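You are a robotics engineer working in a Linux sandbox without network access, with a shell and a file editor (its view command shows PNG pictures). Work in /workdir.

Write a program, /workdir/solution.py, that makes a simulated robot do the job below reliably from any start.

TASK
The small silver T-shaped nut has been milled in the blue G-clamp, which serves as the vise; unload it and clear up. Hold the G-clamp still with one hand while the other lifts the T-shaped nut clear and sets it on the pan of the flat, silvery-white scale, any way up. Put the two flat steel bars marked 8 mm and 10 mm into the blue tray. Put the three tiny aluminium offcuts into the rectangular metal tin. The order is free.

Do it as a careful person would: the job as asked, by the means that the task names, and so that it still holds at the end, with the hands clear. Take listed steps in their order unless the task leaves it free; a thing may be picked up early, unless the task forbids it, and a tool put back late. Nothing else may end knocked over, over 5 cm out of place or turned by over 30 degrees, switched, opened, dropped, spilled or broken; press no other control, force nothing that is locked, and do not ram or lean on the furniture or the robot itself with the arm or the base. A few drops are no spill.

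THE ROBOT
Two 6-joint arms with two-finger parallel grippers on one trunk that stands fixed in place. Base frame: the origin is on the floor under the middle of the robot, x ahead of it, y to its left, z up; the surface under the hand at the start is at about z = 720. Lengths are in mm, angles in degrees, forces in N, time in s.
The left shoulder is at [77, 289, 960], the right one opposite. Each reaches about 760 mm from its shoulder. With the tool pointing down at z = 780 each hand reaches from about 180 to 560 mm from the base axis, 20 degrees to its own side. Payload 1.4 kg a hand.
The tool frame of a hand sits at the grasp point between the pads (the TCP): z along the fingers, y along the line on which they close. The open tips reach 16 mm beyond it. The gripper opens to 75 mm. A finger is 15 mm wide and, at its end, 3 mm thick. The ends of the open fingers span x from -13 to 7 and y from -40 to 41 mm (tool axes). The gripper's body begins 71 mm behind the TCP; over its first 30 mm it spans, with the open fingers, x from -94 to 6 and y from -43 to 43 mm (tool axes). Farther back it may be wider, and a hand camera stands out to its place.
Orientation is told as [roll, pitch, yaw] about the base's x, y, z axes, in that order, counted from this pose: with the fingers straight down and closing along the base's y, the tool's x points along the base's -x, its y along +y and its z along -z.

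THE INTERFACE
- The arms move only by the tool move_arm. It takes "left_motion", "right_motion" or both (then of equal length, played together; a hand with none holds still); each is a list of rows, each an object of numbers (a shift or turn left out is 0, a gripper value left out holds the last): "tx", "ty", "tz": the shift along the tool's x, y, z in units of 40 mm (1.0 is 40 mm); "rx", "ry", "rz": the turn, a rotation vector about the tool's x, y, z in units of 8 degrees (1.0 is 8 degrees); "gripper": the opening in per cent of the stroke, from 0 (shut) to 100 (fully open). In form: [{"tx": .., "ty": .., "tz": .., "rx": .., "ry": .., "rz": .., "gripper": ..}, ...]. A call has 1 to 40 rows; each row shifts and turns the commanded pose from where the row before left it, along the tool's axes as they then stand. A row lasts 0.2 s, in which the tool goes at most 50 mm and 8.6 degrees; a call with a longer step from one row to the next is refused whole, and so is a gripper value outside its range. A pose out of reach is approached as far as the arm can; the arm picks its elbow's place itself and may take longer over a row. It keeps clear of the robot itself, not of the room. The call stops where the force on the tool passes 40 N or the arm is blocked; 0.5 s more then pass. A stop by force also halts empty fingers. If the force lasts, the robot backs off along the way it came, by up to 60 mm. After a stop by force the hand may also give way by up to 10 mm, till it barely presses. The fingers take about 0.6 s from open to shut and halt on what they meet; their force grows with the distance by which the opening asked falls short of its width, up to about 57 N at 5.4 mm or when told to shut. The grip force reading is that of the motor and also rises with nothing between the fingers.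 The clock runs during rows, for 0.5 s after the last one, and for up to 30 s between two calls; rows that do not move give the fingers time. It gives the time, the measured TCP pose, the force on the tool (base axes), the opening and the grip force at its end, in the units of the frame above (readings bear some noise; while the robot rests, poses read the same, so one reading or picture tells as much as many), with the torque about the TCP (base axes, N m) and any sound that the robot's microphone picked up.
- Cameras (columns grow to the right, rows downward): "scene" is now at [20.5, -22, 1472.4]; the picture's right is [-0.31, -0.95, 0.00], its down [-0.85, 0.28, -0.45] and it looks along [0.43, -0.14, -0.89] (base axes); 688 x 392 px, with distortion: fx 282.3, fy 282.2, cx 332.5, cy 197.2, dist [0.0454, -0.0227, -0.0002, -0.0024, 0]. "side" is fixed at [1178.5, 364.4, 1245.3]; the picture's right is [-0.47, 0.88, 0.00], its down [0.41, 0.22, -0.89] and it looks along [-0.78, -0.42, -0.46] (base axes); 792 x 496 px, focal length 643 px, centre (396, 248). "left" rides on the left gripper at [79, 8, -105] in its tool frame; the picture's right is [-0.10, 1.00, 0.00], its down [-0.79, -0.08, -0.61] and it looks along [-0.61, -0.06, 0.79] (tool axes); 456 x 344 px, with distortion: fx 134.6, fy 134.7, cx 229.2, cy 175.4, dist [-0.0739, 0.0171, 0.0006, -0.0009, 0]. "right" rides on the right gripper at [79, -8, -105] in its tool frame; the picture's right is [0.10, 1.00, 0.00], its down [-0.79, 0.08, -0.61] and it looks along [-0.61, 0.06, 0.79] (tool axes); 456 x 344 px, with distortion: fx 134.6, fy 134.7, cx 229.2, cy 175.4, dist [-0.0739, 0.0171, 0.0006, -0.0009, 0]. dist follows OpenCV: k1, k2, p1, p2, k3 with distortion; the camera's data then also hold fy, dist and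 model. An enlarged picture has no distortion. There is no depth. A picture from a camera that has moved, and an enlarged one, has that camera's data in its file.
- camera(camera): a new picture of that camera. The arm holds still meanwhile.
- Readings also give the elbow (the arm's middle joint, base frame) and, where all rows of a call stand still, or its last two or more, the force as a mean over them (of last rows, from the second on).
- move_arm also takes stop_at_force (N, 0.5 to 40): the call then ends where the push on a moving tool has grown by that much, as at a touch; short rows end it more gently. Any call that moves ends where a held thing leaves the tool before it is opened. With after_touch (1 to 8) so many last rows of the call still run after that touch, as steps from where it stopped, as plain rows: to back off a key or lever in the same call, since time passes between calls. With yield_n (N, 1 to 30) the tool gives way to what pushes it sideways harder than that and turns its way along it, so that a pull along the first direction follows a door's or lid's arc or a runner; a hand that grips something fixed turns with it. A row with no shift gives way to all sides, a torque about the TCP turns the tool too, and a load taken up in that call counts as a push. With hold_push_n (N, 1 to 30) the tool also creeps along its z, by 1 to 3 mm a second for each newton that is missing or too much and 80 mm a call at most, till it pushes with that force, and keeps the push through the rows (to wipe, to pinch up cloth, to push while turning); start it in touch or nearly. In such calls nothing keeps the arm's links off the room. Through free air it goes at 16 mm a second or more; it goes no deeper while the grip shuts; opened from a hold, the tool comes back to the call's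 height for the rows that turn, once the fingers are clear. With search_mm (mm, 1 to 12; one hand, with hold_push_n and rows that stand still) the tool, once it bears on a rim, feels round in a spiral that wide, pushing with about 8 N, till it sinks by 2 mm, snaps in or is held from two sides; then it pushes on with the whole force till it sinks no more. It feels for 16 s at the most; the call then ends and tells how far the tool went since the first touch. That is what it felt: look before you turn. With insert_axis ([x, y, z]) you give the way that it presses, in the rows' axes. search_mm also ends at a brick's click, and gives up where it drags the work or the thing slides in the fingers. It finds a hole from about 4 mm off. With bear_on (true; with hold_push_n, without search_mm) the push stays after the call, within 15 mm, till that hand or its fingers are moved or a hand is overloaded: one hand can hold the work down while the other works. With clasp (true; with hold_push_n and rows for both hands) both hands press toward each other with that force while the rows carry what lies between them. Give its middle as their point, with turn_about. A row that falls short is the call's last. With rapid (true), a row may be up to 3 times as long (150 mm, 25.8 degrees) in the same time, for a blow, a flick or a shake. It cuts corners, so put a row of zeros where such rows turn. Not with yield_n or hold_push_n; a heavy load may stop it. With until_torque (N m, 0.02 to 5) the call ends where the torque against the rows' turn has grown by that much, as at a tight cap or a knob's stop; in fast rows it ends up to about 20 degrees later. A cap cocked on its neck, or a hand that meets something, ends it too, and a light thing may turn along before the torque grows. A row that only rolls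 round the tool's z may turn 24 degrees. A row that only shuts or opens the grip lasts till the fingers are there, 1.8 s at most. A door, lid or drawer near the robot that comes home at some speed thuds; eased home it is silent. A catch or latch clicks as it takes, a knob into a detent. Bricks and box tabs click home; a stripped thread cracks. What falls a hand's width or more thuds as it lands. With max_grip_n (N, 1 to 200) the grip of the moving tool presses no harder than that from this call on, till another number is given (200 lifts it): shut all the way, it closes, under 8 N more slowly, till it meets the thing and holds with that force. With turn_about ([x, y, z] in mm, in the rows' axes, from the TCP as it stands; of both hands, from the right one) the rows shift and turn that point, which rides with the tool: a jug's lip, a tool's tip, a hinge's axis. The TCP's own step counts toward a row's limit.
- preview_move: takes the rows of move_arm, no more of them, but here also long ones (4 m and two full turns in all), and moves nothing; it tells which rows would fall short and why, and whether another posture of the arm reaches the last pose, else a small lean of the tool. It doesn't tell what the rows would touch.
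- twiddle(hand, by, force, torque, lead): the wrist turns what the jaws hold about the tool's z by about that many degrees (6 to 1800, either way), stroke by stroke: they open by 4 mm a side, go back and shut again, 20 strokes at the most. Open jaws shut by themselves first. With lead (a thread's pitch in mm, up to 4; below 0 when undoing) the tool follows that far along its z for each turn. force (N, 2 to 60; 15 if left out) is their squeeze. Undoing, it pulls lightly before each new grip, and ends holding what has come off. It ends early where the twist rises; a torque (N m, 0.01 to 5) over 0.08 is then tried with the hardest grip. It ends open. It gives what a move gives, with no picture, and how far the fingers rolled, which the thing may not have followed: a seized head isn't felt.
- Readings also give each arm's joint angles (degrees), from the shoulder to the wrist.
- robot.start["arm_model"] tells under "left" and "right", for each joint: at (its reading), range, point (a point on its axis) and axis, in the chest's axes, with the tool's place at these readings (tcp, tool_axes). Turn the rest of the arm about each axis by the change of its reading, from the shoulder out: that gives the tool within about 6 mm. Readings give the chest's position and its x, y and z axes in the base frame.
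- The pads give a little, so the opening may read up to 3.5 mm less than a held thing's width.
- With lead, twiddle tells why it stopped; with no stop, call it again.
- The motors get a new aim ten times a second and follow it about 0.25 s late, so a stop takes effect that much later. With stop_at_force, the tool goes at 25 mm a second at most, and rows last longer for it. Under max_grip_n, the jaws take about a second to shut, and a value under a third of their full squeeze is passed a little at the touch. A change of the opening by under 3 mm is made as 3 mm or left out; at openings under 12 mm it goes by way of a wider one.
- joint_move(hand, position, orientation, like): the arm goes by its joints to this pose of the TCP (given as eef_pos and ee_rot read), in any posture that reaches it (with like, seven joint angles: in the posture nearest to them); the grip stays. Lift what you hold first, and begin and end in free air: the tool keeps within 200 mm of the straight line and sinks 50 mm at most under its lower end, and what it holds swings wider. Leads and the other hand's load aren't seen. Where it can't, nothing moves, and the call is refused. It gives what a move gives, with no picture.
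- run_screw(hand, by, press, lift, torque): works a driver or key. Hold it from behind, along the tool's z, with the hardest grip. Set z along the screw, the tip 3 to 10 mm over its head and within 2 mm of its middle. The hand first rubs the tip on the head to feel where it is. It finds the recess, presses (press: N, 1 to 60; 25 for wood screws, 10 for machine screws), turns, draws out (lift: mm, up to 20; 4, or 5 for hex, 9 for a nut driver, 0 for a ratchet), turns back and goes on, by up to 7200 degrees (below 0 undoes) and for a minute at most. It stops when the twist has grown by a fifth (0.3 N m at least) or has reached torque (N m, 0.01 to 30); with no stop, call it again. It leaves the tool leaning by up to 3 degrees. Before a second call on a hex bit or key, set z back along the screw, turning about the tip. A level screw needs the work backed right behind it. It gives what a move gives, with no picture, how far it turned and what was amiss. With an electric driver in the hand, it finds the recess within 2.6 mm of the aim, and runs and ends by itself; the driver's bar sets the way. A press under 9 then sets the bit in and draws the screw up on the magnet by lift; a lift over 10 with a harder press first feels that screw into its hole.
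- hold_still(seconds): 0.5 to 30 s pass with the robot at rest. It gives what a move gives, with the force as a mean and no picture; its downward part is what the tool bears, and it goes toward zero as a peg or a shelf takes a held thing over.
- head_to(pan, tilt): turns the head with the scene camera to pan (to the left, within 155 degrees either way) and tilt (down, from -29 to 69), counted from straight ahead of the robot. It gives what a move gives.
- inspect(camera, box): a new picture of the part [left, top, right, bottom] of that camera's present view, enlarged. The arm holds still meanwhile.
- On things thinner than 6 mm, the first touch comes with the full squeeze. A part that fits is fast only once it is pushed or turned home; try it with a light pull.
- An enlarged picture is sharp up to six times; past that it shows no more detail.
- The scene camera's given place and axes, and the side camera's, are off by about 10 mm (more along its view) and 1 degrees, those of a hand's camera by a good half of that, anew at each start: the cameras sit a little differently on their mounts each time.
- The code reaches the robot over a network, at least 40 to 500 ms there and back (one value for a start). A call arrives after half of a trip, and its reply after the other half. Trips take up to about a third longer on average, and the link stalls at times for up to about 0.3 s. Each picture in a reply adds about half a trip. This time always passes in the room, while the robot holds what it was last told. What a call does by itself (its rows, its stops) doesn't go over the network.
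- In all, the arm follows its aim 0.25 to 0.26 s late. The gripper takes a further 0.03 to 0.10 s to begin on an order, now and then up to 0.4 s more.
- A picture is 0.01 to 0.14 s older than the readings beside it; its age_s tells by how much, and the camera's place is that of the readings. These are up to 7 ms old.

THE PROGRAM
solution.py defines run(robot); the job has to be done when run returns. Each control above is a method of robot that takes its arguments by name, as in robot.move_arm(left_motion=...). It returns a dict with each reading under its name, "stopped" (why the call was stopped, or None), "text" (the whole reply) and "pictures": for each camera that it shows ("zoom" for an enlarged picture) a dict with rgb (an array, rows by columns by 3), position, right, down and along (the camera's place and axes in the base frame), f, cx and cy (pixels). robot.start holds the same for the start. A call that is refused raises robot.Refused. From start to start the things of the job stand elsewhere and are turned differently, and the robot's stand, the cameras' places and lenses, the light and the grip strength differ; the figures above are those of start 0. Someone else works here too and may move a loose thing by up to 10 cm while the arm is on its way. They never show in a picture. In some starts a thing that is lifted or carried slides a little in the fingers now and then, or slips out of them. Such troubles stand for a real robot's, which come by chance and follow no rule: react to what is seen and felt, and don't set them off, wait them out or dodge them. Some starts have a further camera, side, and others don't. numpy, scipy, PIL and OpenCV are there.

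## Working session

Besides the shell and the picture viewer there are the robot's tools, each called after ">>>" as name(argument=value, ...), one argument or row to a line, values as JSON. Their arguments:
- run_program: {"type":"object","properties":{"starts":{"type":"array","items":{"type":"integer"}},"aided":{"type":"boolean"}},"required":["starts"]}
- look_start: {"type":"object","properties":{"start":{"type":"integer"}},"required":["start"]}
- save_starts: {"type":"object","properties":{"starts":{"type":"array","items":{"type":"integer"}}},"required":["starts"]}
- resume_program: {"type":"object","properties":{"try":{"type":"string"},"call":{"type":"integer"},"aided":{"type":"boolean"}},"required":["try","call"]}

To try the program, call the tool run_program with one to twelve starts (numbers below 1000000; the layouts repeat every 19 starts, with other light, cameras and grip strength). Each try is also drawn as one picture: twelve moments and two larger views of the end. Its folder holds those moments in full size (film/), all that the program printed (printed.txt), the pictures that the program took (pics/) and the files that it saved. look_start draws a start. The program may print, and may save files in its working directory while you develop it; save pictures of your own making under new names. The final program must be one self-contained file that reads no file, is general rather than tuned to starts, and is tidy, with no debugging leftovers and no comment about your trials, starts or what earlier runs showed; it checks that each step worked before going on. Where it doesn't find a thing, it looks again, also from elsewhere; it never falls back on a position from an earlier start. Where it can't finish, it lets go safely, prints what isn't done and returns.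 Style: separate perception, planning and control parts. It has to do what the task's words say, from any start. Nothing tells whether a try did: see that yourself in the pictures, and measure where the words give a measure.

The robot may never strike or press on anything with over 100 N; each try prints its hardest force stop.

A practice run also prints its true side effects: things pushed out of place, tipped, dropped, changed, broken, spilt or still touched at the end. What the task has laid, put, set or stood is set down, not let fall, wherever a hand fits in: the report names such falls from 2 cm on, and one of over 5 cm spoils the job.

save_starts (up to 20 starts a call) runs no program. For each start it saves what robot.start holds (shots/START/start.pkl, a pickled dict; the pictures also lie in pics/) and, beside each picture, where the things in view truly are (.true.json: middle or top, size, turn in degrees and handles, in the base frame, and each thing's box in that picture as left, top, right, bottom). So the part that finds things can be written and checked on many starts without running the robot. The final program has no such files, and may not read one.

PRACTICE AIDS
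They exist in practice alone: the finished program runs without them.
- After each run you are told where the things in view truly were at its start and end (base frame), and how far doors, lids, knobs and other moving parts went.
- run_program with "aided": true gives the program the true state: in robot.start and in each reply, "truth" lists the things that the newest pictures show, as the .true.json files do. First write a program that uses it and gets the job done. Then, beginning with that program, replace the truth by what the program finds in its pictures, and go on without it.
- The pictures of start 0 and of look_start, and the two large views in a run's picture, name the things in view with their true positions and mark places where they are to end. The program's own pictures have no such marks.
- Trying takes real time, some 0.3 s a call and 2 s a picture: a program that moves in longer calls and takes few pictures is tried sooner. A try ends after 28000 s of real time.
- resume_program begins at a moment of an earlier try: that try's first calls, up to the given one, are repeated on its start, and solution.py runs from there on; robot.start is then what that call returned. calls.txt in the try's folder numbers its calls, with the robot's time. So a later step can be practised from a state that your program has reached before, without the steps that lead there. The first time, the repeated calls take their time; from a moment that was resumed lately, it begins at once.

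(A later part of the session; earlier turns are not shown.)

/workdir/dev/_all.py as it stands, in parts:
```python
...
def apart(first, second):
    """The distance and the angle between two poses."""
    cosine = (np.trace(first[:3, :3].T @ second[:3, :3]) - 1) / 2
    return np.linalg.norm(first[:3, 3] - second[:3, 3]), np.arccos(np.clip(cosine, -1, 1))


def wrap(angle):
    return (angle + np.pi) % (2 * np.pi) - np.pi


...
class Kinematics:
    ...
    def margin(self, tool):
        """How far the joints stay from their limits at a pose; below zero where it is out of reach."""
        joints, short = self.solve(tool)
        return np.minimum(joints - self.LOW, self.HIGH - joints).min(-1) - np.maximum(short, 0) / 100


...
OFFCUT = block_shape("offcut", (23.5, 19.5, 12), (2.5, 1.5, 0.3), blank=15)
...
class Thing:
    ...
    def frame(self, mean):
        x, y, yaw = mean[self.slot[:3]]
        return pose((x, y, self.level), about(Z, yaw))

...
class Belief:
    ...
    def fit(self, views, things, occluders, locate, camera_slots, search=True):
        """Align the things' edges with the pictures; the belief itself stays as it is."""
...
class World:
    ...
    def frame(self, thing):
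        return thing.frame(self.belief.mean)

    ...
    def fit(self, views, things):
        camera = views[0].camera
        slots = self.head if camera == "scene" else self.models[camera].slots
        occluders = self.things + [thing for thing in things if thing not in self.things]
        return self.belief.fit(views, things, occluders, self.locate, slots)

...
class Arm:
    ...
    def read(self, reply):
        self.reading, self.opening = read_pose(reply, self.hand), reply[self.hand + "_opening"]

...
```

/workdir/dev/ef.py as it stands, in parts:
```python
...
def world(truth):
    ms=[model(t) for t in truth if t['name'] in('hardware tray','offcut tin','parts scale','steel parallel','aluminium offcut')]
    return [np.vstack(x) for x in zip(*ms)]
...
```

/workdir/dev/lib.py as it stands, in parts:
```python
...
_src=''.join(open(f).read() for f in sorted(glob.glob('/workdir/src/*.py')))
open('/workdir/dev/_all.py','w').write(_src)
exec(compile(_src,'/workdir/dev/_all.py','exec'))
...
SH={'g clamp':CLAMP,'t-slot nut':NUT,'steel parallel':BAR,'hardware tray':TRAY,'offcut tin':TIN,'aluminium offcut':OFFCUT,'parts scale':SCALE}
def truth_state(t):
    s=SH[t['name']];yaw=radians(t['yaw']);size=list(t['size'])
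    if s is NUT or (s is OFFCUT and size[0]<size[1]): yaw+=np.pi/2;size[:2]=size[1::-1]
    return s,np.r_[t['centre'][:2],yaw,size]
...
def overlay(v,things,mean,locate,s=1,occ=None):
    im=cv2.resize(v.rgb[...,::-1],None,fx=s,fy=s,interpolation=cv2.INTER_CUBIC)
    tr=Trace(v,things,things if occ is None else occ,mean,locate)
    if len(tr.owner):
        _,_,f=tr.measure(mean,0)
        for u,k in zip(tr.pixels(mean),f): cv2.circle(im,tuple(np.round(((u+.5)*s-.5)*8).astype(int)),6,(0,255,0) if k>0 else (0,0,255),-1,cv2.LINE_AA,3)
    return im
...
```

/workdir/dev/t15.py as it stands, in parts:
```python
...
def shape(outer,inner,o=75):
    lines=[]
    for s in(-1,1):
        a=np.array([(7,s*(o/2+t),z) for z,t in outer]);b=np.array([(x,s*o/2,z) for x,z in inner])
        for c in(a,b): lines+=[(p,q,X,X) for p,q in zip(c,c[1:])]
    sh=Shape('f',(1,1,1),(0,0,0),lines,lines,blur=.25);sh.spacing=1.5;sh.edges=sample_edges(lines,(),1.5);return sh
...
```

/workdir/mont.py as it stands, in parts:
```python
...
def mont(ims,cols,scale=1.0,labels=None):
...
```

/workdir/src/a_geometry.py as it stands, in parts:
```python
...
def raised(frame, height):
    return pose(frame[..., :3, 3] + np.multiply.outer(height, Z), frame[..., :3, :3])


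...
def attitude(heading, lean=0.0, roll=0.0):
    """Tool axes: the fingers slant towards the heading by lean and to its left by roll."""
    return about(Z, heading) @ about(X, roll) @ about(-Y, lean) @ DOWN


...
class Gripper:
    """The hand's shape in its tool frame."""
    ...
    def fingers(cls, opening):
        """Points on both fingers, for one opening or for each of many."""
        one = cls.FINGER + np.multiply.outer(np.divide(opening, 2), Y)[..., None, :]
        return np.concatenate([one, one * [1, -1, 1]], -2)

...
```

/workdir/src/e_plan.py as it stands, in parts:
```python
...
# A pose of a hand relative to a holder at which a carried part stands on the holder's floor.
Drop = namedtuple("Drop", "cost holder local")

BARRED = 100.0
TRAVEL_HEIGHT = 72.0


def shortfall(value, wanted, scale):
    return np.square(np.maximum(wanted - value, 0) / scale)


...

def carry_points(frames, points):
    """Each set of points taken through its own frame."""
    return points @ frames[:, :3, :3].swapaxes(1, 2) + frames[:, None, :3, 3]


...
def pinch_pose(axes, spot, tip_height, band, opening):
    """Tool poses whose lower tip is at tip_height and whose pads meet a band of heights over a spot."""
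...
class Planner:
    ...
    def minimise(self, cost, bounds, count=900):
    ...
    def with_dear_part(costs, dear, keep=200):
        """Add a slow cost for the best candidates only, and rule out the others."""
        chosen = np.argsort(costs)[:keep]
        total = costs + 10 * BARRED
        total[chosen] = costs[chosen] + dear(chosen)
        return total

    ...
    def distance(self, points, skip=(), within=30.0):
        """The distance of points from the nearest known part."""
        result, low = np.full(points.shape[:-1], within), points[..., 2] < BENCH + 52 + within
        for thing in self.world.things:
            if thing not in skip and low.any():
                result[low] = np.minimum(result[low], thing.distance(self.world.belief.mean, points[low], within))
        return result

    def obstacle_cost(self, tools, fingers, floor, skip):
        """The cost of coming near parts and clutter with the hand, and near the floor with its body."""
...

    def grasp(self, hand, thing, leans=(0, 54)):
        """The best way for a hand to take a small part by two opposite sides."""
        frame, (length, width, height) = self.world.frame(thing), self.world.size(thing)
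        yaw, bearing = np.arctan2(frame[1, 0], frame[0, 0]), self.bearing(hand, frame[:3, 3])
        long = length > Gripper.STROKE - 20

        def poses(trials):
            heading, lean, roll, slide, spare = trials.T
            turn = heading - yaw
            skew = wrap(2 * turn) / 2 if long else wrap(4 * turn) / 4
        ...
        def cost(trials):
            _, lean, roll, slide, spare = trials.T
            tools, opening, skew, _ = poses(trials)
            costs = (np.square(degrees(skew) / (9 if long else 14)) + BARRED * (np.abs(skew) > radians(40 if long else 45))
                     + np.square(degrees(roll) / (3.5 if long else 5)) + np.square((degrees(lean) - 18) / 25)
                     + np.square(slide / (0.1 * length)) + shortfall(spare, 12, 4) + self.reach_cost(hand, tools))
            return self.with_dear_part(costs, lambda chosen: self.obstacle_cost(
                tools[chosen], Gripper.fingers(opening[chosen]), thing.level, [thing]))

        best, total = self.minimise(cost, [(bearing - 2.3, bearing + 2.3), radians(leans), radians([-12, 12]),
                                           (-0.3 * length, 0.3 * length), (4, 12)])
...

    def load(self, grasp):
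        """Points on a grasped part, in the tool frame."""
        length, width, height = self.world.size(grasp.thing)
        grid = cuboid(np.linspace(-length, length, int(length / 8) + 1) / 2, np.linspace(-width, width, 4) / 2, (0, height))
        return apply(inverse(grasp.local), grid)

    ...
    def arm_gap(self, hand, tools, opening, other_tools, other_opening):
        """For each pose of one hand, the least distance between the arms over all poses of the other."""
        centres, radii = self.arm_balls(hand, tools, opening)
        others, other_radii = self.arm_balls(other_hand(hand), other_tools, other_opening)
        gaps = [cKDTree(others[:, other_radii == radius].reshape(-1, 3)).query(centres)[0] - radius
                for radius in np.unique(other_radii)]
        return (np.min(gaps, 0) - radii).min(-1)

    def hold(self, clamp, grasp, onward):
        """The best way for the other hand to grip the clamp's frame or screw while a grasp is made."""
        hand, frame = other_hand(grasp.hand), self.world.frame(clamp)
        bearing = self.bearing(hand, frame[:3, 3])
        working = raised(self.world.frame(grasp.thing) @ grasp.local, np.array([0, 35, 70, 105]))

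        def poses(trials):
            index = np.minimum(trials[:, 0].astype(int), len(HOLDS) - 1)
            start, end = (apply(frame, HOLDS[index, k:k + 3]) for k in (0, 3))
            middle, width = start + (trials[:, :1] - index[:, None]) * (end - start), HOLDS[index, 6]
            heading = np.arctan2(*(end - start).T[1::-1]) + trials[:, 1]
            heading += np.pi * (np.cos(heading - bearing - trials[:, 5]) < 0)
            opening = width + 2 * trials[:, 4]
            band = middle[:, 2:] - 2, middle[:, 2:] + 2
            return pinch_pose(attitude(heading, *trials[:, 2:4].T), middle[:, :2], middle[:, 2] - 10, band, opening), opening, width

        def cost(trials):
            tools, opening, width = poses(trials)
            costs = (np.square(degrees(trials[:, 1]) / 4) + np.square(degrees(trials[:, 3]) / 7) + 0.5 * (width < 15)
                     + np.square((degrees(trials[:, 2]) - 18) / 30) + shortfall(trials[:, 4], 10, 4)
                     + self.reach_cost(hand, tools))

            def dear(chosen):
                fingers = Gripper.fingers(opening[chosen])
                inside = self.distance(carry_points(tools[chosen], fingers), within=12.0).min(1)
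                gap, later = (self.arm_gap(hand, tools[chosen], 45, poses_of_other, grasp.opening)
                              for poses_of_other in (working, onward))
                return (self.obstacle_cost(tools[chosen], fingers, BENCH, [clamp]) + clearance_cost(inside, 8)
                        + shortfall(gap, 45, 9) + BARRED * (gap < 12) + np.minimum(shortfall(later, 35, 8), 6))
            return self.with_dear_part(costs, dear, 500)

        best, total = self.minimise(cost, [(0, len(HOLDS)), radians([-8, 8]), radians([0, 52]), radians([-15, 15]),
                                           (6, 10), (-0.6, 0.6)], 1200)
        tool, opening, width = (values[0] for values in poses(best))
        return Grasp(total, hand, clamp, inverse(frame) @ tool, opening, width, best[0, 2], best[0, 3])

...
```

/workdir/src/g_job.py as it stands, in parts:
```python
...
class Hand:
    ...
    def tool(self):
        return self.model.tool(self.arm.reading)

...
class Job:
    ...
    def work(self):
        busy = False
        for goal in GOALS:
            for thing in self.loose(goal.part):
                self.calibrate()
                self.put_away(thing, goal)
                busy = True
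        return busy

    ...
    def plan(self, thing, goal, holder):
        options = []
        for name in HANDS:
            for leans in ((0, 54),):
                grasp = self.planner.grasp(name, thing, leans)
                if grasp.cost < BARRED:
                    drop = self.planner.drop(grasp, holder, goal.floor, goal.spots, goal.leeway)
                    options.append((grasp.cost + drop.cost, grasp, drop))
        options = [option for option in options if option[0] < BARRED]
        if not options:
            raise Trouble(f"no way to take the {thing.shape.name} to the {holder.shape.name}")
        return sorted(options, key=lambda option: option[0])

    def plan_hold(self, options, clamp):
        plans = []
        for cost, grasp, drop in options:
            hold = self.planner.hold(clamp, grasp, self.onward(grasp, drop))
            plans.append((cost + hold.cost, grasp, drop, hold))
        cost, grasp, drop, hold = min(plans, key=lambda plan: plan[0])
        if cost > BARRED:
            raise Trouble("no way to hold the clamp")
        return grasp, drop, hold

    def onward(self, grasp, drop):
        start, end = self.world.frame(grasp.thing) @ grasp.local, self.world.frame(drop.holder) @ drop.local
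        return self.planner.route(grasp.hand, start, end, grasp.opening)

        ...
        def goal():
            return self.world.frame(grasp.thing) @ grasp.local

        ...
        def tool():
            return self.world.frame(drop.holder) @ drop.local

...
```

View /workdir/start0/pics/000_side.png

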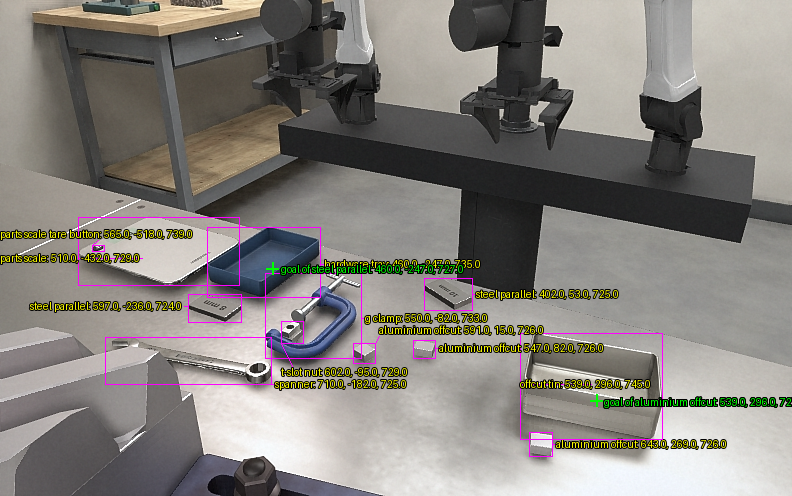

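```bash
cd /workdir && cat dev/o1.txt dev/o2.txt; ls v | head -50; cat mont.py lay.py; ls runs; ls runs/008_start19 runs/008_start19/*|head -60
```

```text
0 14s O l c0.1 l22 r0 s0 m10 d0.0 | O l c0.0 l22 r0 s0 m31 d0.6 | O l c0.3 l27 r-1 s0 m13 d0.7 | B r c0.0 l19 r0 s0 m58 d0.1 | B r c0.4 l13 r-2 s0 m10 d1.8 | !! no way to hold the clamp [602. -95.]
1 14s O l c1.6 l45 r-1 s-4 m10 d0.4 | O l c0.0 l16 r0 s0 m47 d0.2 | O l c0.2 l27 r0 s0 m24 d0.1 | B r c0.0 l17 r0 s0 m48 d0.1 | B r c0.4 l27 r0 s0 m46 d2.1 | !! no way to hold the clamp [602. -78.]
2 14s O l c4.4 l50 r-7 s0 m8 d0.5 | O l c0.1 l18 r0 s0 m35 d0.1 | O l c0.0 l17 r0 s0 m64 d0.2 | B r c0.0 l20 r0 s0 m48 d0.1 | B r c0.0 l14 r0 s1 m41 d2.2 | N r c0.1 l23 r0 s-1 m56 d0.0 HOLD l c21.1 l49 r14 s-29 m32 at [-32.  32.] gap 12 28
3 13s O l c1.8 l48 r1 s5 m9 d0.7 | O l c0.4 l30 r0 s-1 m14 d0.0 | O l c0.1 l23 r0 s0 m11 d0.1 | B r c0.0 l13 r0 s0 m16 d0.1 | B r c0.0 l14 r0 s0 m24 d2.0 | N r c0.3 l24 r1 s-1 m27 d0.0 HOLD l c19.7 l48 r14 s-30 m9 at [-33.  32.] gap 12 29
4 13s O l c0.4 l33 r0 s-3 m16 d0.1 | O l c0.2 l29 r0 s-1 m15 d0.2 | O l c0.0 l22 r0 s0 m20 d0.3 | B r c0.2 l25 r0 s0 m67 d0.1 | B r c0.1 l23 r0 s0 m11 d2.2 | !! no way to hold the clamp [ 602. -158.]
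5 11s O l c0.4 l32 r0 s0 m10 d0.1 | O l c0.0 l16 r0 s0 m42 d0.0 | O l c0.0 l17 r0 s0 m58 d0.2 | B r c0.0 l17 r0 s0 m62 d0.2 | B r c0.0 l19 r0 s0 m56 d2.8 | N r c0.1 l22 r0 s-3 m50 d0.0 HOLD l c21.0 l47 r14 s-30 m28 at [-30.  36.] gap 12 29
6 10s O l c9.1 l50 r8 s22 m4 d0.4 | O r c0.1 l26 r0 s0 m19 d0.3 | O r c0.0 l18 r0 s0 m45 d0.0 | B r c0.1 l13 r0 s0 m41 d0.1 | B r c0.2 l19 r0 s0 m13 d0.3 | !! no way to hold the clamp [ 602. -253.]
7 14s O l c0.1 l25 r0 s0 m9 d0.0 | O l c0.1 l25 r0 s-2 m9 d0.3 | O l c0.0 l16 r0 s0 m58 d0.2 | B r c0.1 l22 r0 s0 m65 d0.2 | B r c0.0 l18 r0 s0 m43 d1.8 | N r c0.2 l21 r0 s-2 m45 d0.0 HOLD l c18.9 l49 r14 s-31 m24 at [-31.  33.] gap 13 29
8 12s O l c0.1 l23 r0 s0 m10 d0.0 | O l c0.1 l17 r0 s1 m55 d0.1 | O l c0.0 l18 r0 s-1 m43 d0.2 | B r c0.0 l21 r0 s0 m68 d0.1 | B r c0.1 l10 r0 s0 m43 d2.0 | !! no way to hold the clamp [552. -99.]
9 15s O l c0.1 l18 r0 s0 m19 d0.0 | O l c0.0 l18 r0 s0 m47 d0.6 | O l c0.2 l13 r0 s1 m55 d0.7 | B l c0.0 l19 r0 s0 m64 d0.1 | B r c1.6 l36 r-2 s-6 m10 d0.3 | !! no way to hold the clamp [602.  17.]
10 12s O l c0.0 l19 r0 s0 m31 d0.0 | O l c0.0 l18 r0 s1 m63 d0.3 | O l c0.0 l16 r0 s0 m55 d0.5 | B r c0.0 l16 r0 s0 m46 d0.2 | B r c0.2 l22 r0 s0 m52 d2.0 | !! no way to hold the clamp [ 502. -197.]
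11 14s O l c0.0 l21 r0 s1 m24 d0.0 | O l c0.2 l20 r0 s0 m35 d0.3 | O l c0.0 l13 r0 s0 m33 d0.6 | B r c0.1 l22 r0 s0 m23 d0.2 | B r c0.0 l17 r0 s0 m18 d0.1 | N r c0.1 l23 r0 s-3 m37 d0.0 HOLD l c20.8 l50 r14 s-30 m18 at [-32.  32.] gap 12 28
12 13s O l c0.0 l19 r0 s0 m14 d0.0 | O l c0.0 l20 r0 s0 m18 d0.0 | O l c0.0 l15 r0 s0 m18 d0.2 | B l c0.0 l21 r0 s0 m54 d0.1 | B l c8.8 l44 r-7 s-14 m9 d0.1 | !! no way to hold the clamp [573. 279.]
13 12s O l c2.3 l39 r0 s14 m8 d0.2 | O l c0.1 l17 r0 s0 m24 d0.1 | O l c0.0 l15 r0 s0 m52 d0.3 | B r c0.0 l20 r0 s0 m23 d0.1 | B r c2.3 l19 r2 s0 m8 d2.0 | !! no way to hold the clamp [ 502. -202.]
14 12s O l c0.3 l28 r0 s2 m10 d0.0 | O l c0.0 l17 r0 s0 m58 d0.0 | O l c0.0 l19 r0 s0 m46 d0.1 | B r c0.1 l17 r0 s-1 m44 d0.1 | B r c0.0 l16 r0 s0 m49 d1.9 | N r c0.1 l22 r0 s-3 m39 d0.0 HOLD l c26.7 l45 r14 s-26 m27 at [-29.  38.] gap 12 27
15 14s O l c0.3 l30 r0 s0 m16 d0.0 | O l c0.1 l23 r0 s0 m63 d0.4 | O l c0.1 l13 r0 s0 m24 d0.7 | B l c0.0 l18 r0 s0 m45 d0.1 | B r c0.1 l22 r0 s0 m18 d0.3 | !! no way to hold the clamp [552.  13.]
16 15s O l c0.2 l26 r1 s0 m9 d0.0 | O l c0.0 l17 r0 s1 m17 d0.4 | O l c0.0 l17 r0 s0 m50 d0.5 | B r c0.0 l22 r0 s0 m28 d0.1 | B r c0.1 l14 r0 s1 m39 d2.1 | N r c0.1 l23 r0 s-2 m41 d0.0 HOLD l c23.5 l50 r14 s-28 m21 at [-30.  36.] gap 12 26
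17 13s O l c0.0 l22 r0 s0 m28 d0.0 | O l c0.0 l18 r0 s0 m51 d0.3 | O l c0.0 l15 r0 s1 m9 d0.6 | B r c0.1 l12 r0 s1 m43 d0.1 | B r c0.0 l15 r0 s0 m62 d2.3 | N r c0.1 l22 r0 s-2 m65 d0.0 HOLD l c19.2 l49 r14 s-32 m31 at [-32.  32.] gap 12 29
18 13s O l c0.2 l29 r0 s-1 m14 d0.1 | O l c0.0 l21 r0 s0 m59 d0.2 | O l c0.0 l19 r0 s-1 m50 d0.3 | B r c0.1 l13 r0 s1 m60 d0.0 | B r c0.0 l17 r0 s-1 m50 d0.1 | N r c0.1 l22 r0 s-1 m62 d0.0 HOLD l c19.9 l48 r14 s-31 m29 at [-32.  33.] gap 12 29
a.png
a0.png
a16.png
a8.png
b.png
c.png
scene0.png
scene1.png
import sys,cv2,numpy as np
def mont(ims,cols,scale=1.0,labels=None):
    ims=[cv2.imread(i) if isinstance(i,str) else i for i in ims]
    if scale!=1: ims=[cv2.resize(i,None,fx=scale,fy=scale,interpolation=cv2.INTER_AREA if scale<1 else cv2.INTER_CUBIC) for i in ims]
    h=max(i.shape[0] for i in ims); w=max(i.shape[1] for i in ims)
    rows=(len(ims)+cols-1)//cols
    out=np.zeros((rows*h,cols*w,3),np.uint8)
    for k,i in enumerate(ims):
        if i.ndim==2: i=cv2.cvtColor(i,cv2.COLOR_GRAY2BGR)
        r,c=divmod(k,cols); out[r*h:r*h+i.shape[0],c*w:c*w+i.shape[1]]=i
        if labels: cv2.putText(out,str(labels[k]),(c*w+3,r*h+14),0,0.45,(0,0,255),1)
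    return out
if __name__=='__main__':
    fs=sys.argv[4:]
    cv2.imwrite(sys.argv[1],mont(fs,int(sys.argv[2]),float(sys.argv[3]),[f.split('/')[-1][:-4] for f in fs]))
import json,pickle,glob,numpy as np,cv2
for s in range(19):
    th={}
    for f in glob.glob(f'shots/{s}/pics/*.true.json'):
        for t in json.load(open(f))['things']:
            c=t.get('centre',t.get('top'))
            th[(t['name'],tuple(c))]=t
    d=pickle.load(open(f'shots/{s}/start.pkl','rb'))
    print('==',s,list(d['pictures']),d['left_eef_pos'],d['right_eef_pos'],d['head pan, tilt'])
    for k in sorted(th):
        t=th[k]
        if 'tare' in k[0]: continue
        print('   ',k[0],k[1],t.get('size'),t.get('yaw'),t.get('handles',''))
002_start1
003_start0
004_start0
005_start0
006_start0
006_start16
006_start8
007_start0
008_start19
008_start20
008_start21
008_start22
008_start23
008_start24
008_start25
008_start26
008_start27
008_start28
008_start29
008_start31
runs/008_start19/calls.txt
runs/008_start19/film.png
runs/008_start19/log.pkl
runs/008_start19/printed.txt
runs/008_start19/solution.py

runs/008_start19:
calls.txt
film
film.png
log.pkl
pics
printed.txt
solution.py

runs/008_start19/film:
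00_0s.png
01_0s.png
02_6s.png
03_6s.png
04_6s.png
05_6s.png
06_7s.png
07_7s.png
08_7s.png
09_7s.png
10_8s.png
11_8s.png

runs/008_start19/pics:
000_left.json
000_left.png
000_right.json
000_right.png
000_scene.json
000_scene.png
000_side.json
000_side.png
001_zoom.json
001_zoom.png
002_zoom.json
002_zoom.png
006_scene.json
006_scene.png
007_zoom.json
007_zoom.png
008_zoom.json
008_zoom.png
009_zoom.json
009_zoom.png
010_zoom.json
010_zoom.png
011_zoom.json
011_zoom.png
012_zoom.json
012_zoom.png
013_zoom.json
013_zoom.png
014_zoom.json
014_zoom.png
```

```bash
cd /workdir && python3 - <<'E'
import re
p='src/e_plan.py';s=open(p).read()
s=s.replace('''    def grasp(self, hand, thing, leans=(0, 54)):
        """The best way for a hand to take a small part by two opposite sides."""''','''    def grasp(self, hand, thing, hold=None):
        """The best way for a hand to take a small part by two opposite sides, beside the other hand's hold."""''')
s=s.replace('''            return self.with_dear_part(costs, lambda chosen: self.obstacle_cost(
                tools[chosen], Gripper.fingers(opening[chosen]), thing.level, [thing]))

        best, total = self.minimise(cost, [(bearing - 2.3, bearing + 2.3), radians(leans), radians([-12, 12]),''','''
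            def dear(chosen):
                result = self.obstacle_cost(tools[chosen], Gripper.fingers(opening[chosen]), thing.level, [thing])
                if hold:
                    column = raised(tools[chosen], np.array(COLUMN)[:, None])
                    result += crowding_cost(self.arm_gap(hand, column, 50, self.tool(hold)[None], hold.opening).min(0))
                return result
            return self.with_dear_part(costs, dear)

        best, total = self.minimise(cost, [(bearing - 2.3, bearing + 2.3), radians([0, 54]), radians([-12, 12]),''')
s=s.replace('''    def load(self, grasp):''','''    def tool(self, plan):
        """The pose of the hand at a grasp or a drop, by what is now known of its part."""
        return self.world.frame(plan.thing) @ plan.local

    def load(self, grasp):''')
s=s.replace('Drop = namedtuple("Drop", "cost holder local")','Drop = namedtuple("Drop", "cost thing local")')
s=s.replace('''working = raised(self.world.frame(grasp.thing) @ grasp.local, np.array([0, 35, 70, 105]))''','''working = raised(self.tool(grasp), np.array(COLUMN))''')
s=s.replace('''+ shortfall(gap, 45, 9) + BARRED * (gap < 12) + np.minimum(shortfall(later, 35, 8), 6))''','''+ crowding_cost(gap) + np.minimum(shortfall(later, 35, 8), 6))''')
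s=s.replace('''def carry_points(''','''def crowding_cost(gap):
    return shortfall(gap, 45, 7)


def carry_points(''')
s=s.replace('''TRAVEL_HEIGHT = 72.0
''','''TRAVEL_HEIGHT = 72.0
COLUMN = (0.0, 25.0, 50.0, 75.0)
''')
open(p,'w').write(s)
p='src/g_job.py';s=open(p).read()
s=s.replace('drop.holder','drop.thing')
s=s.replace('''            for leans in ((0, 54),):
                grasp = self.planner.grasp(name, thing, leans)
                if grasp.cost < BARRED:
                    drop = self.planner.drop(grasp, holder, goal.floor, goal.spots, goal.leeway)
                    options.append((grasp.cost + drop.cost, grasp, drop))
''','''            grasp = self.planner.grasp(name, thing)
            if grasp.cost < BARRED:
                drop = self.planner.drop(grasp, holder, goal.floor, goal.spots, goal.leeway)
                options.append((grasp.cost + drop.cost, grasp, drop))
''')
s=s.replace('''            hold = self.planner.hold(clamp, grasp, self.onward(grasp, drop))
            plans.append((cost + hold.cost, grasp, drop, hold))
''','''            for _ in range(2):
                hold = self.planner.hold(clamp, grasp, self.onward(grasp, drop))
                grasp = self.planner.grasp(grasp.hand, grasp.thing, hold)
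                drop = self.planner.drop(grasp, drop.thing, goal.floor, goal.spots, goal.leeway)
            plans.append((grasp.cost + drop.cost + hold.cost, grasp, drop, hold))
''').replace('def plan_hold(self, options, clamp):','def plan_hold(self, options, clamp, goal=GOALS[2]):')
open(p,'w').write(s)
s=open('dev/t19.py').read().replace('for goal in GOALS:','for goal in GOALS[2:]:')
open('dev/t20.py','w').write(s)
E
(python3 dev/t20.py 0 1 2 3 4 5 6 7 8 9 > dev/o1.txt 2>&1 & python3 dev/t20.py 10 11 12 13 14 15 16 17 18 > dev/o2.txt 2>&1; wait); cat dev/o1.txt dev/o2.txt
```

```text
0 8s N r c8.9 l18 r10 s1 m10 d0.0 HOLD l c14.8 l48 r-14 s-7 m56 at [-15.  43.] gap 29 31
1 8s N r c11.6 l19 r12 s6 m7 d0.0 HOLD l c14.6 l50 r14 s-10 m36 at [-37.  27.] gap 26 36
2 8s N r c8.7 l13 r7 s3 m40 d0.0 HOLD l c16.2 l50 r14 s-33 m27 at [-31.  33.] gap 25 34
3 7s N r c11.1 l17 r11 s4 m11 d0.0 HOLD l c18.4 l45 r14 s-31 m8 at [-31.  34.] gap 26 38
4 7s N r c8.4 l16 r9 s9 m12 d0.0 HOLD l c13.0 l50 r-14 s4 m48 at [-22.  40.] gap 32 35
5 7s N r c9.2 l12 r8 s6 m34 d0.0 HOLD l c11.8 l47 r14 s-30 m29 at [-32.  33.] gap 27 35
6 7s !! no way to hold the clamp [ 602. -253.]
7 8s N r c8.6 l12 r7 s3 m29 d0.0 HOLD l c13.2 l50 r14 s-32 m21 at [-30.  36.] gap 27 35
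8 11s N r c10.3 l12 r8 s8 m25 d0.0 HOLD l c11.3 l46 r14 s-31 m23 at [-32.  33.] gap 25 34
9 21s N r c17.8 l32 r12 s18 m11 d0.0 HOLD l c18.8 l50 r14 s-8 m33 at [-38.  24.] gap 25 30
10 8s N r c9.6 l0 r8 s6 m30 d0.0 HOLD l c7.9 l49 r13 s-32 m33 at [-31.  33.] gap 31 37
11 8s N r c10.0 l10 r9 s3 m13 d0.0 HOLD l c13.6 l49 r14 s-33 m14 at [-32.  32.] gap 27 36
12 8s N l c13.4 l26 r-5 s-28 m61 d3.8 HOLD r c17.1 l45 r14 s0 m31 at [-71. -24.] gap 29 -28
13 8s N r c8.6 l1 r7 s6 m32 d0.0 HOLD l c12.4 l47 r14 s-37 m30 at [-29.  36.] gap 29 36
14 8s N r c9.3 l13 r10 s0 m29 d0.0 HOLD l c11.2 l49 r14 s-32 m16 at [-30.  35.] gap 27 37
15 13s N r c11.2 l18 r11 s5 m11 d0.0 HOLD l c14.6 l50 r13 s-7 m34 at [-37.  27.] gap 28 37
16 9s N r c13.3 l8 r11 s1 m10 d0.0 HOLD l c13.2 l50 r9 s-34 m12 at [-28.  35.] gap 24 31
17 10s N r c8.4 l1 r9 s5 m31 d0.0 HOLD l c8.6 l47 r14 s-34 m28 at [-31.  34.] gap 31 37
18 13s N r c8.9 l13 r10 s1 m55 d0.0 HOLD l c13.4 l50 r14 s-31 m28 at [-30.  35.] gap 29 37
```

```bash
cd /workdir && df -h . | tail -1 && python3 - <<'E'
p='src/e_plan.py';s=open(p).read()
s=s.replace('''            return pinch_pose(attitude(heading, *trials[:, 2:4].T), middle[:, :2], middle[:, 2] - 10, band, opening), opening, width
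''','''            axes = attitude(heading, *trials[:, 2:4].T)
            return pinch_pose(axes, middle[:, :2], middle[:, 2] - 10.5, band, width + 8), opening, width
''')
s=s.replace('np.square(degrees(trials[:, 3]) / 7) + 0.5 * (width < 15)','np.square(degrees(trials[:, 3]) / 11) + 0.5 * (width < 15)')
s=s.replace('''                inside = self.distance(carry_points(tools[chosen], fingers), within=12.0).min(1)
''','''                points = carry_points(tools[chosen], fingers)
                inside = self.distance(np.concatenate([points, points + 7 * Z], 1), within=12.0).min(1)
''')
s=s.replace('''radians([0, 52]), radians([-15, 15]),
                                           (6, 10), (-0.6, 0.6)], 1200)''','''radians([0, 56]), radians([-26, 26]),
                                           (6, 12), (-0.6, 0.6)], 2500)''')
open(p,'w').write(s)
E
(python3 dev/t20.py 0 1 2 3 4 5 6 7 8 9 > dev/o1.txt 2>&1 & python3 dev/t20.py 10 11 12 13 14 15 16 17 18 > dev/o2.txt 2>&1; wait); cat dev/o1.txt dev/o2.txt
```

```text
/dev/vda        252G  2.0G   80G   3% /
0 13s N r c8.7 l19 r8 s0 m10 d0.0 HOLD l c9.6 l49 r22 s-33 m13 at [-29.  38.] gap 29 43
1 13s N r c6.5 l22 r7 s1 m16 d0.0 HOLD l c11.6 l48 r26 s-30 m16 at [-31.  39.] gap 31 47
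2 12s N r c5.1 l4 r7 s0 m12 d0.0 HOLD l c8.2 l48 r-19 s0 m55 at [-15.  43.] gap 36 39
3 13s N r c8.7 l18 r5 s5 m10 d0.0 HOLD l c12.2 l7 r-25 s-35 m21 at [-38.  28.] gap 27 41
4 13s N r c4.7 l15 r5 s3 m8 d0.0 HOLD l c11.8 l48 r25 s-30 m26 at [-31.  38.] gap 32 48
5 13s N r c8.7 l9 r9 s1 m29 d0.0 HOLD l c11.3 l49 r18 s-34 m21 at [-30.  35.] gap 30 42
6 15s N r c7.6 l19 r4 s14 m31 d0.0 HOLD l c9.0 l49 r21 s-10 m5 at [-38.  28.] gap 31 39
7 15s N r c6.7 l8 r5 s3 m14 d0.0 HOLD l c8.1 l46 r-18 s0 m59 at [-13.  42.] gap 32 34
8 16s N r c6.8 l9 r10 s1 m21 d0.0 HOLD l c8.7 l46 r-18 s0 m60 at [-15.  42.] gap 36 38
9 21s N r c10.2 l29 r11 s8 m9 d0.0 HOLD l c11.2 l49 r23 s-10 m34 at [-39.  29.] gap 29 41
10 13s N r c9.2 l14 r5 s-3 m59 d0.0 HOLD l c12.6 l39 r25 s33 m5 at [-24.  41.] gap 25 36
11 13s N r c5.9 l12 r8 s6 m15 d0.0 HOLD l c9.9 l2 r-26 s-36 m25 at [-37.  30.] gap 37 46
12 12s N l c13.5 l33 r9 s14 m27 d2.3 HOLD r c15.1 l45 r-26 s35 m10 at [-34.  34.] gap 25 23
13 13s N r c4.7 l7 r7 s2 m46 d0.0 HOLD l c8.1 l36 r-26 s9 m50 at [-25.  42.] gap 37 39
14 12s N r c6.9 l11 r8 s-1 m19 d0.0 HOLD l c9.7 l12 r-26 s35 m42 at [-26.  40.] gap 31 36
15 23s N r c7.5 l19 r10 s0 m13 d0.0 HOLD l c11.9 l17 r-26 s35 m49 at [-26.  40.] gap 30 35
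16 15s N r c6.0 l7 r9 s-6 m8 d0.0 HOLD l c10.9 l38 r-26 s-1 m64 at [-13.  45.] gap 34 37
17 15s N r c7.1 l1 r8 s-1 m34 d0.0 HOLD l c10.5 l49 r21 s-35 m26 at [-29.  38.] gap 35 47
18 17s N r c5.4 l7 r6 s6 m42 d0.0 HOLD l c9.0 l0 r-23 s-34 m16 at [-36.  29.] gap 36 44
```

```bash
cd /workdir && cat > dev/dbg.py <<'E'
"""Development wrapper: logs calls, draws overlays, compares with truth."""
from lib import *
import lib, traceback, builtins
G=lib.__dict__
S=dict(t=0,truth={},n=0,job=None)
def log(*a):
    with open('dbg.txt','a') as f: builtins.print('[%d %.0fs]'%(S['n'],S['t']),*a,file=f)
class Rec2:
    def __init__(s,robot):
        s.r=robot;s.start=robot.start;s.Refused=robot.Refused;s.log=[('start',{},robot.start)];s.note(robot.start)
    def note(s,r):
        S['t']=r.get('time_s',S['t'])
        if r.get('truth'):
            T=r['truth'];S['truth']=T
    def __getattr__(s,n):
        def f(**k):
            try: r=getattr(s.r,n)(**k)
            except s.Refused as e:
                log('REFUSED',n,e);raise
            S['n']+=1;s.note(r);s.log.append((n,k,r))
            if r.get('stopped'): log('STOPPED',n,r['stopped'])
            for line in r['text'].split('\n'):
                if any(w in line.lower() for w in ('sound','heard','microphone','left the','fell','short')): log('TEXT',n,line[:200])
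            return r
        return f
def truths():
    T=S['truth'];out=[]
    if isinstance(T,dict): T=[t for v in T.values() for t in (v if isinstance(v,list) else [v])]
    for t in T:
        if isinstance(t,dict) and t.get('name') in SH and 'centre' in t: out.append(t)
    return out
def err(W,th):
    f=W.frame(th);c=[t for t in truths() if SH[t['name']] is th.shape]
    if not c: return ''
    t=min(c,key=lambda t:np.linalg.norm(np.array(t['centre'][:2])-f[:2,3]));_,m=truth_state(t);d=W.belief.mean[th.slot]-m
    if np.hypot(*d[:2])>120: return ''
    per=np.pi/2 if th.shape is OFFCUT else th.shape.period
    return '(%.1f %.1f %.0f°)'%(d[0],d[1],degrees((d[2]+per/2)%per-per/2))
def wrapm(cls,name,before=None,after=None):
    old=getattr(cls,name)
    def new(s,*a,**k):
        if before: before(s,*a,**k)
        r=old(s,*a,**k)
        if after: after(s,r,*a,**k)
        return r
    setattr(cls,name,new)
def ob(W,fit,views,*a,**k):
    cv2.imwrite('ob_%03d.jpg'%S['n'],mont([overlay(v,W.things,W.belief.mean,W.locate,1.5) if W.things else v.rgb for v in views],3),[1,85])
    log('observe',views[0].camera,' '.join('%s %.2f/%d%s'%(t.shape.name,fit.support[t],fit.extent[t],err(W,t)) for t in fit.support if fit.extent[t]>3))
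wrapm(World,'observe',after=ob)
def fd(W,r,views,shape,*a,**k): log('find',shape.name,' '.join('%s%s'%(W.belief.mean[t.slot[:2]].round(),err(W,t)) for t in r))
wrapm(World,'find',after=fd)
def ac(W,r,trial): log('  accept',trial.thing.shape.name,'%.2f'%trial.likeness,err(W,trial.thing))
wrapm(World,'accept',after=ac)
def gr(A,r,o,*a,**k): log('grip',A.hand,'%.0f -> %.1f'%(o,A.opening))
wrapm(Arm,'grip',after=gr)
def st(H,r,goal,*a,**k):
    T=H.tool();log('  step',H.name,'to',goal[:3,3].round(1),'err',(T[:3,3]-goal[:3,3]).round(1),'ang %.1f'%degrees(apart(T,goal)[1]),'open %.1f'%H.arm.opening)
wrapm(Hand,'step',after=st)
def tv(H,r,goal,*a,**k):
    T=H.tool();log(' travel',H.name,'to',goal[:3,3].round(1),'err',(T[:3,3]-goal[:3,3]).round(1),'open %.1f'%H.arm.opening)
wrapm(Hand,'travel',after=tv)
def desc(W,g):
    T=W.frame(g.thing)@g.local;K=W.models[g.hand].kinematics;y=g.local[:3,1];sk=degrees(wrap(4*np.arctan2(y[1],y[0]))/4)
    return '%s %s c%.1f l%d r%d s%d m%d o%d w%d'%(g.thing.shape.name,g.hand,g.cost,degrees(g.lean),degrees(g.roll),sk,degrees(K.margin(T)),g.opening,g.width)
wrapm(Job,'take',before=lambda J,h,g,*a,**k:log('TAKE',desc(J.world,g)))
wrapm(Job,'set_down',before=lambda J,h,g,d,*a,**k:log('SET',d.thing.shape.name,'c%.1f'%d.cost,(d.local@inverse(g.local))[:3,3].round()))
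def pr(*a): log('PRINT',*a);builtins.print(*a)
G['print']=pr
def main(robot,keep=True):
    R=Rec2(robot);t0=time.time()
    try: G['run'](R)
    except BaseException:
        log(traceback.format_exc());builtins.print(traceback.format_exc()[-900:])
    log('END cpu %.0f real %.0f'%(time.process_time(),time.time()-t0))
    if keep: pickle.dump(R.log,open('log.pkl','wb'))
E
cat > dev/solution_dev.py <<'E'
import sys
sys.path.insert(0, '/workdir/dev')
import dbg


def run(robot):
    dbg.main(robot)
E
cp dev/solution_dev.py solution.py
python3 - <<'E'
p='/workdir/dev/lib.py';s=open(p).read()
s=s.replace("open('/workdir/dev/_all.py','w').write(_src)","\nif not os.path.exists('/workdir/dev/_all.py') or open('/workdir/dev/_all.py').read()!=_src: open('/workdir/dev/_all.py','w').write(_src)")
open(p,'w').write(s)
E
python3 -c "import solution"
```

```text
(no output)
```

>>> run_program(
  starts=[0],
  aided=true,
)

```text
start 0: the program ran to its end; ended at 220 s after 109 calls; force stops 0; side effects: none; picture: runs/009_start0/film.png
truly, at the start (base frame, mm): g clamp middle [550.0, -82.0, 733.0], turned 0.0 degrees; t-slot nut middle [602.0, -95.0, 729.0], turned -90.0 degrees; parts scale pan top [510.0, -414.0, 738.0], turned 0.0 degrees; steel parallel middle [402.0, 53.0, 725.0], turned -115.0 degrees; hardware tray middle [460.0, -247.0, 735.0], turned 0.0 degrees; steel parallel middle [597.0, -236.0, 724.0], turned -91.0 degrees; aluminium offcut middle [643.0, 269.0, 726.0], turned -75.0 degrees; offcut tin middle [539.0, 296.0, 745.0], turned 100.0 degrees; aluminium offcut middle [547.0, 82.0, 726.0], turned -79.0 degrees; aluminium offcut middle [591.0, 15.0, 726.0], turned 165.0 degrees; parts scale middle [510.0, -432.0, 729.0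], turned 0.0 degrees; spanner middle [710.0, -182.0, 725.0], turned -78.0 degrees; parts scale tare button middle [565.0, -518.0, 739.0], slid to -0.0 (shut 0.0, open 2.0)
truly, at the end (base frame, mm): g clamp middle [550.0, -82.0, 733.0], turned 0.0 degrees; t-slot nut middle [602.0, -95.0, 729.0], turned -90.0 degrees; parts scale pan top [510.0, -414.0, 738.0], turned 0.0 degrees; steel parallel middle [402.0, 53.0, 725.0], turned -115.0 degrees; hardware tray middle [460.0, -247.0, 735.0], turned 0.0 degrees; steel parallel middle [597.0, -236.0, 724.0], turned -91.0 degrees; aluminium offcut middle [540.0, 297.0, 730.0], turned -87.0 degrees; offcut tin middle [541.0, 297.0, 745.0], turned 100.0 degrees; aluminium offcut middle [534.0, 335.0, 730.0], turned -74.0 degrees; aluminium offcut middle [548.0, 262.0, 730.0], turned 117.0 degrees; spanner middle [710.0, -182.0, 725.0], turned -78.0 degrees; parts scale middle [510.0, -432.0, 729.0], turned 0.0 degrees; chip brush middle [850.0, -202.0, 728.0], turned -98.0 degrees; parts scale tare button middle [565.0, -518.0, 739.0], slid to -0.0 (shut 0.0, open 2.0)
truly, parts that move: parts scale tare button slides from 0 (shut) to 2 (open) mm: -0 at the start, -0 to -0 on the way, -0 at the end
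placed offcut 0.69
placed offcut 0.67
placed offcut 0.77
k(point, zooms, others))
  File "/workdir/dev/dbg.py", line 43, in new
    r=old(s,*a,**k)
  File "/workdir/dev/_all.py", line 923, in observe
    rest = self.fit(views, [thing for thing in things if thing not in doubted])
  File "/workdir/dev/_all.py", line 822, in fit
    return self.belief.fit(views, things, occluders, self.locate, slots)
           ~~~~~~~~~~~~~~~^^^^^^^^^^^^^^^^^^^^^^^^^^^^^^^^^^^^^^^^^^^^^^
  File "/workdir/dev/_all.py", line 614, in fit
    traces = [Trace(view, things, occluders, mean, locate) for view in views]
              ~~~~~^^^^^^^^^^^^^^^^^^^^^^^^^^^^^^^^^^^^^^^
  File "/workdir/dev/_all.py", line 533, in __init__
    self.owner, self.line, self.tangent, self.share, self.blur, self.axis = map(np.concatenate, zip(*columns))
    ^^^^^^^^^^^^^^^^^^^^^^^^^^^^^^^^^^^^^^^^^^^^^^^^^^^^^^^^^^^^^^^^^^^^^
ValueError: not enough values to unpack (expected 6, got 0)
```

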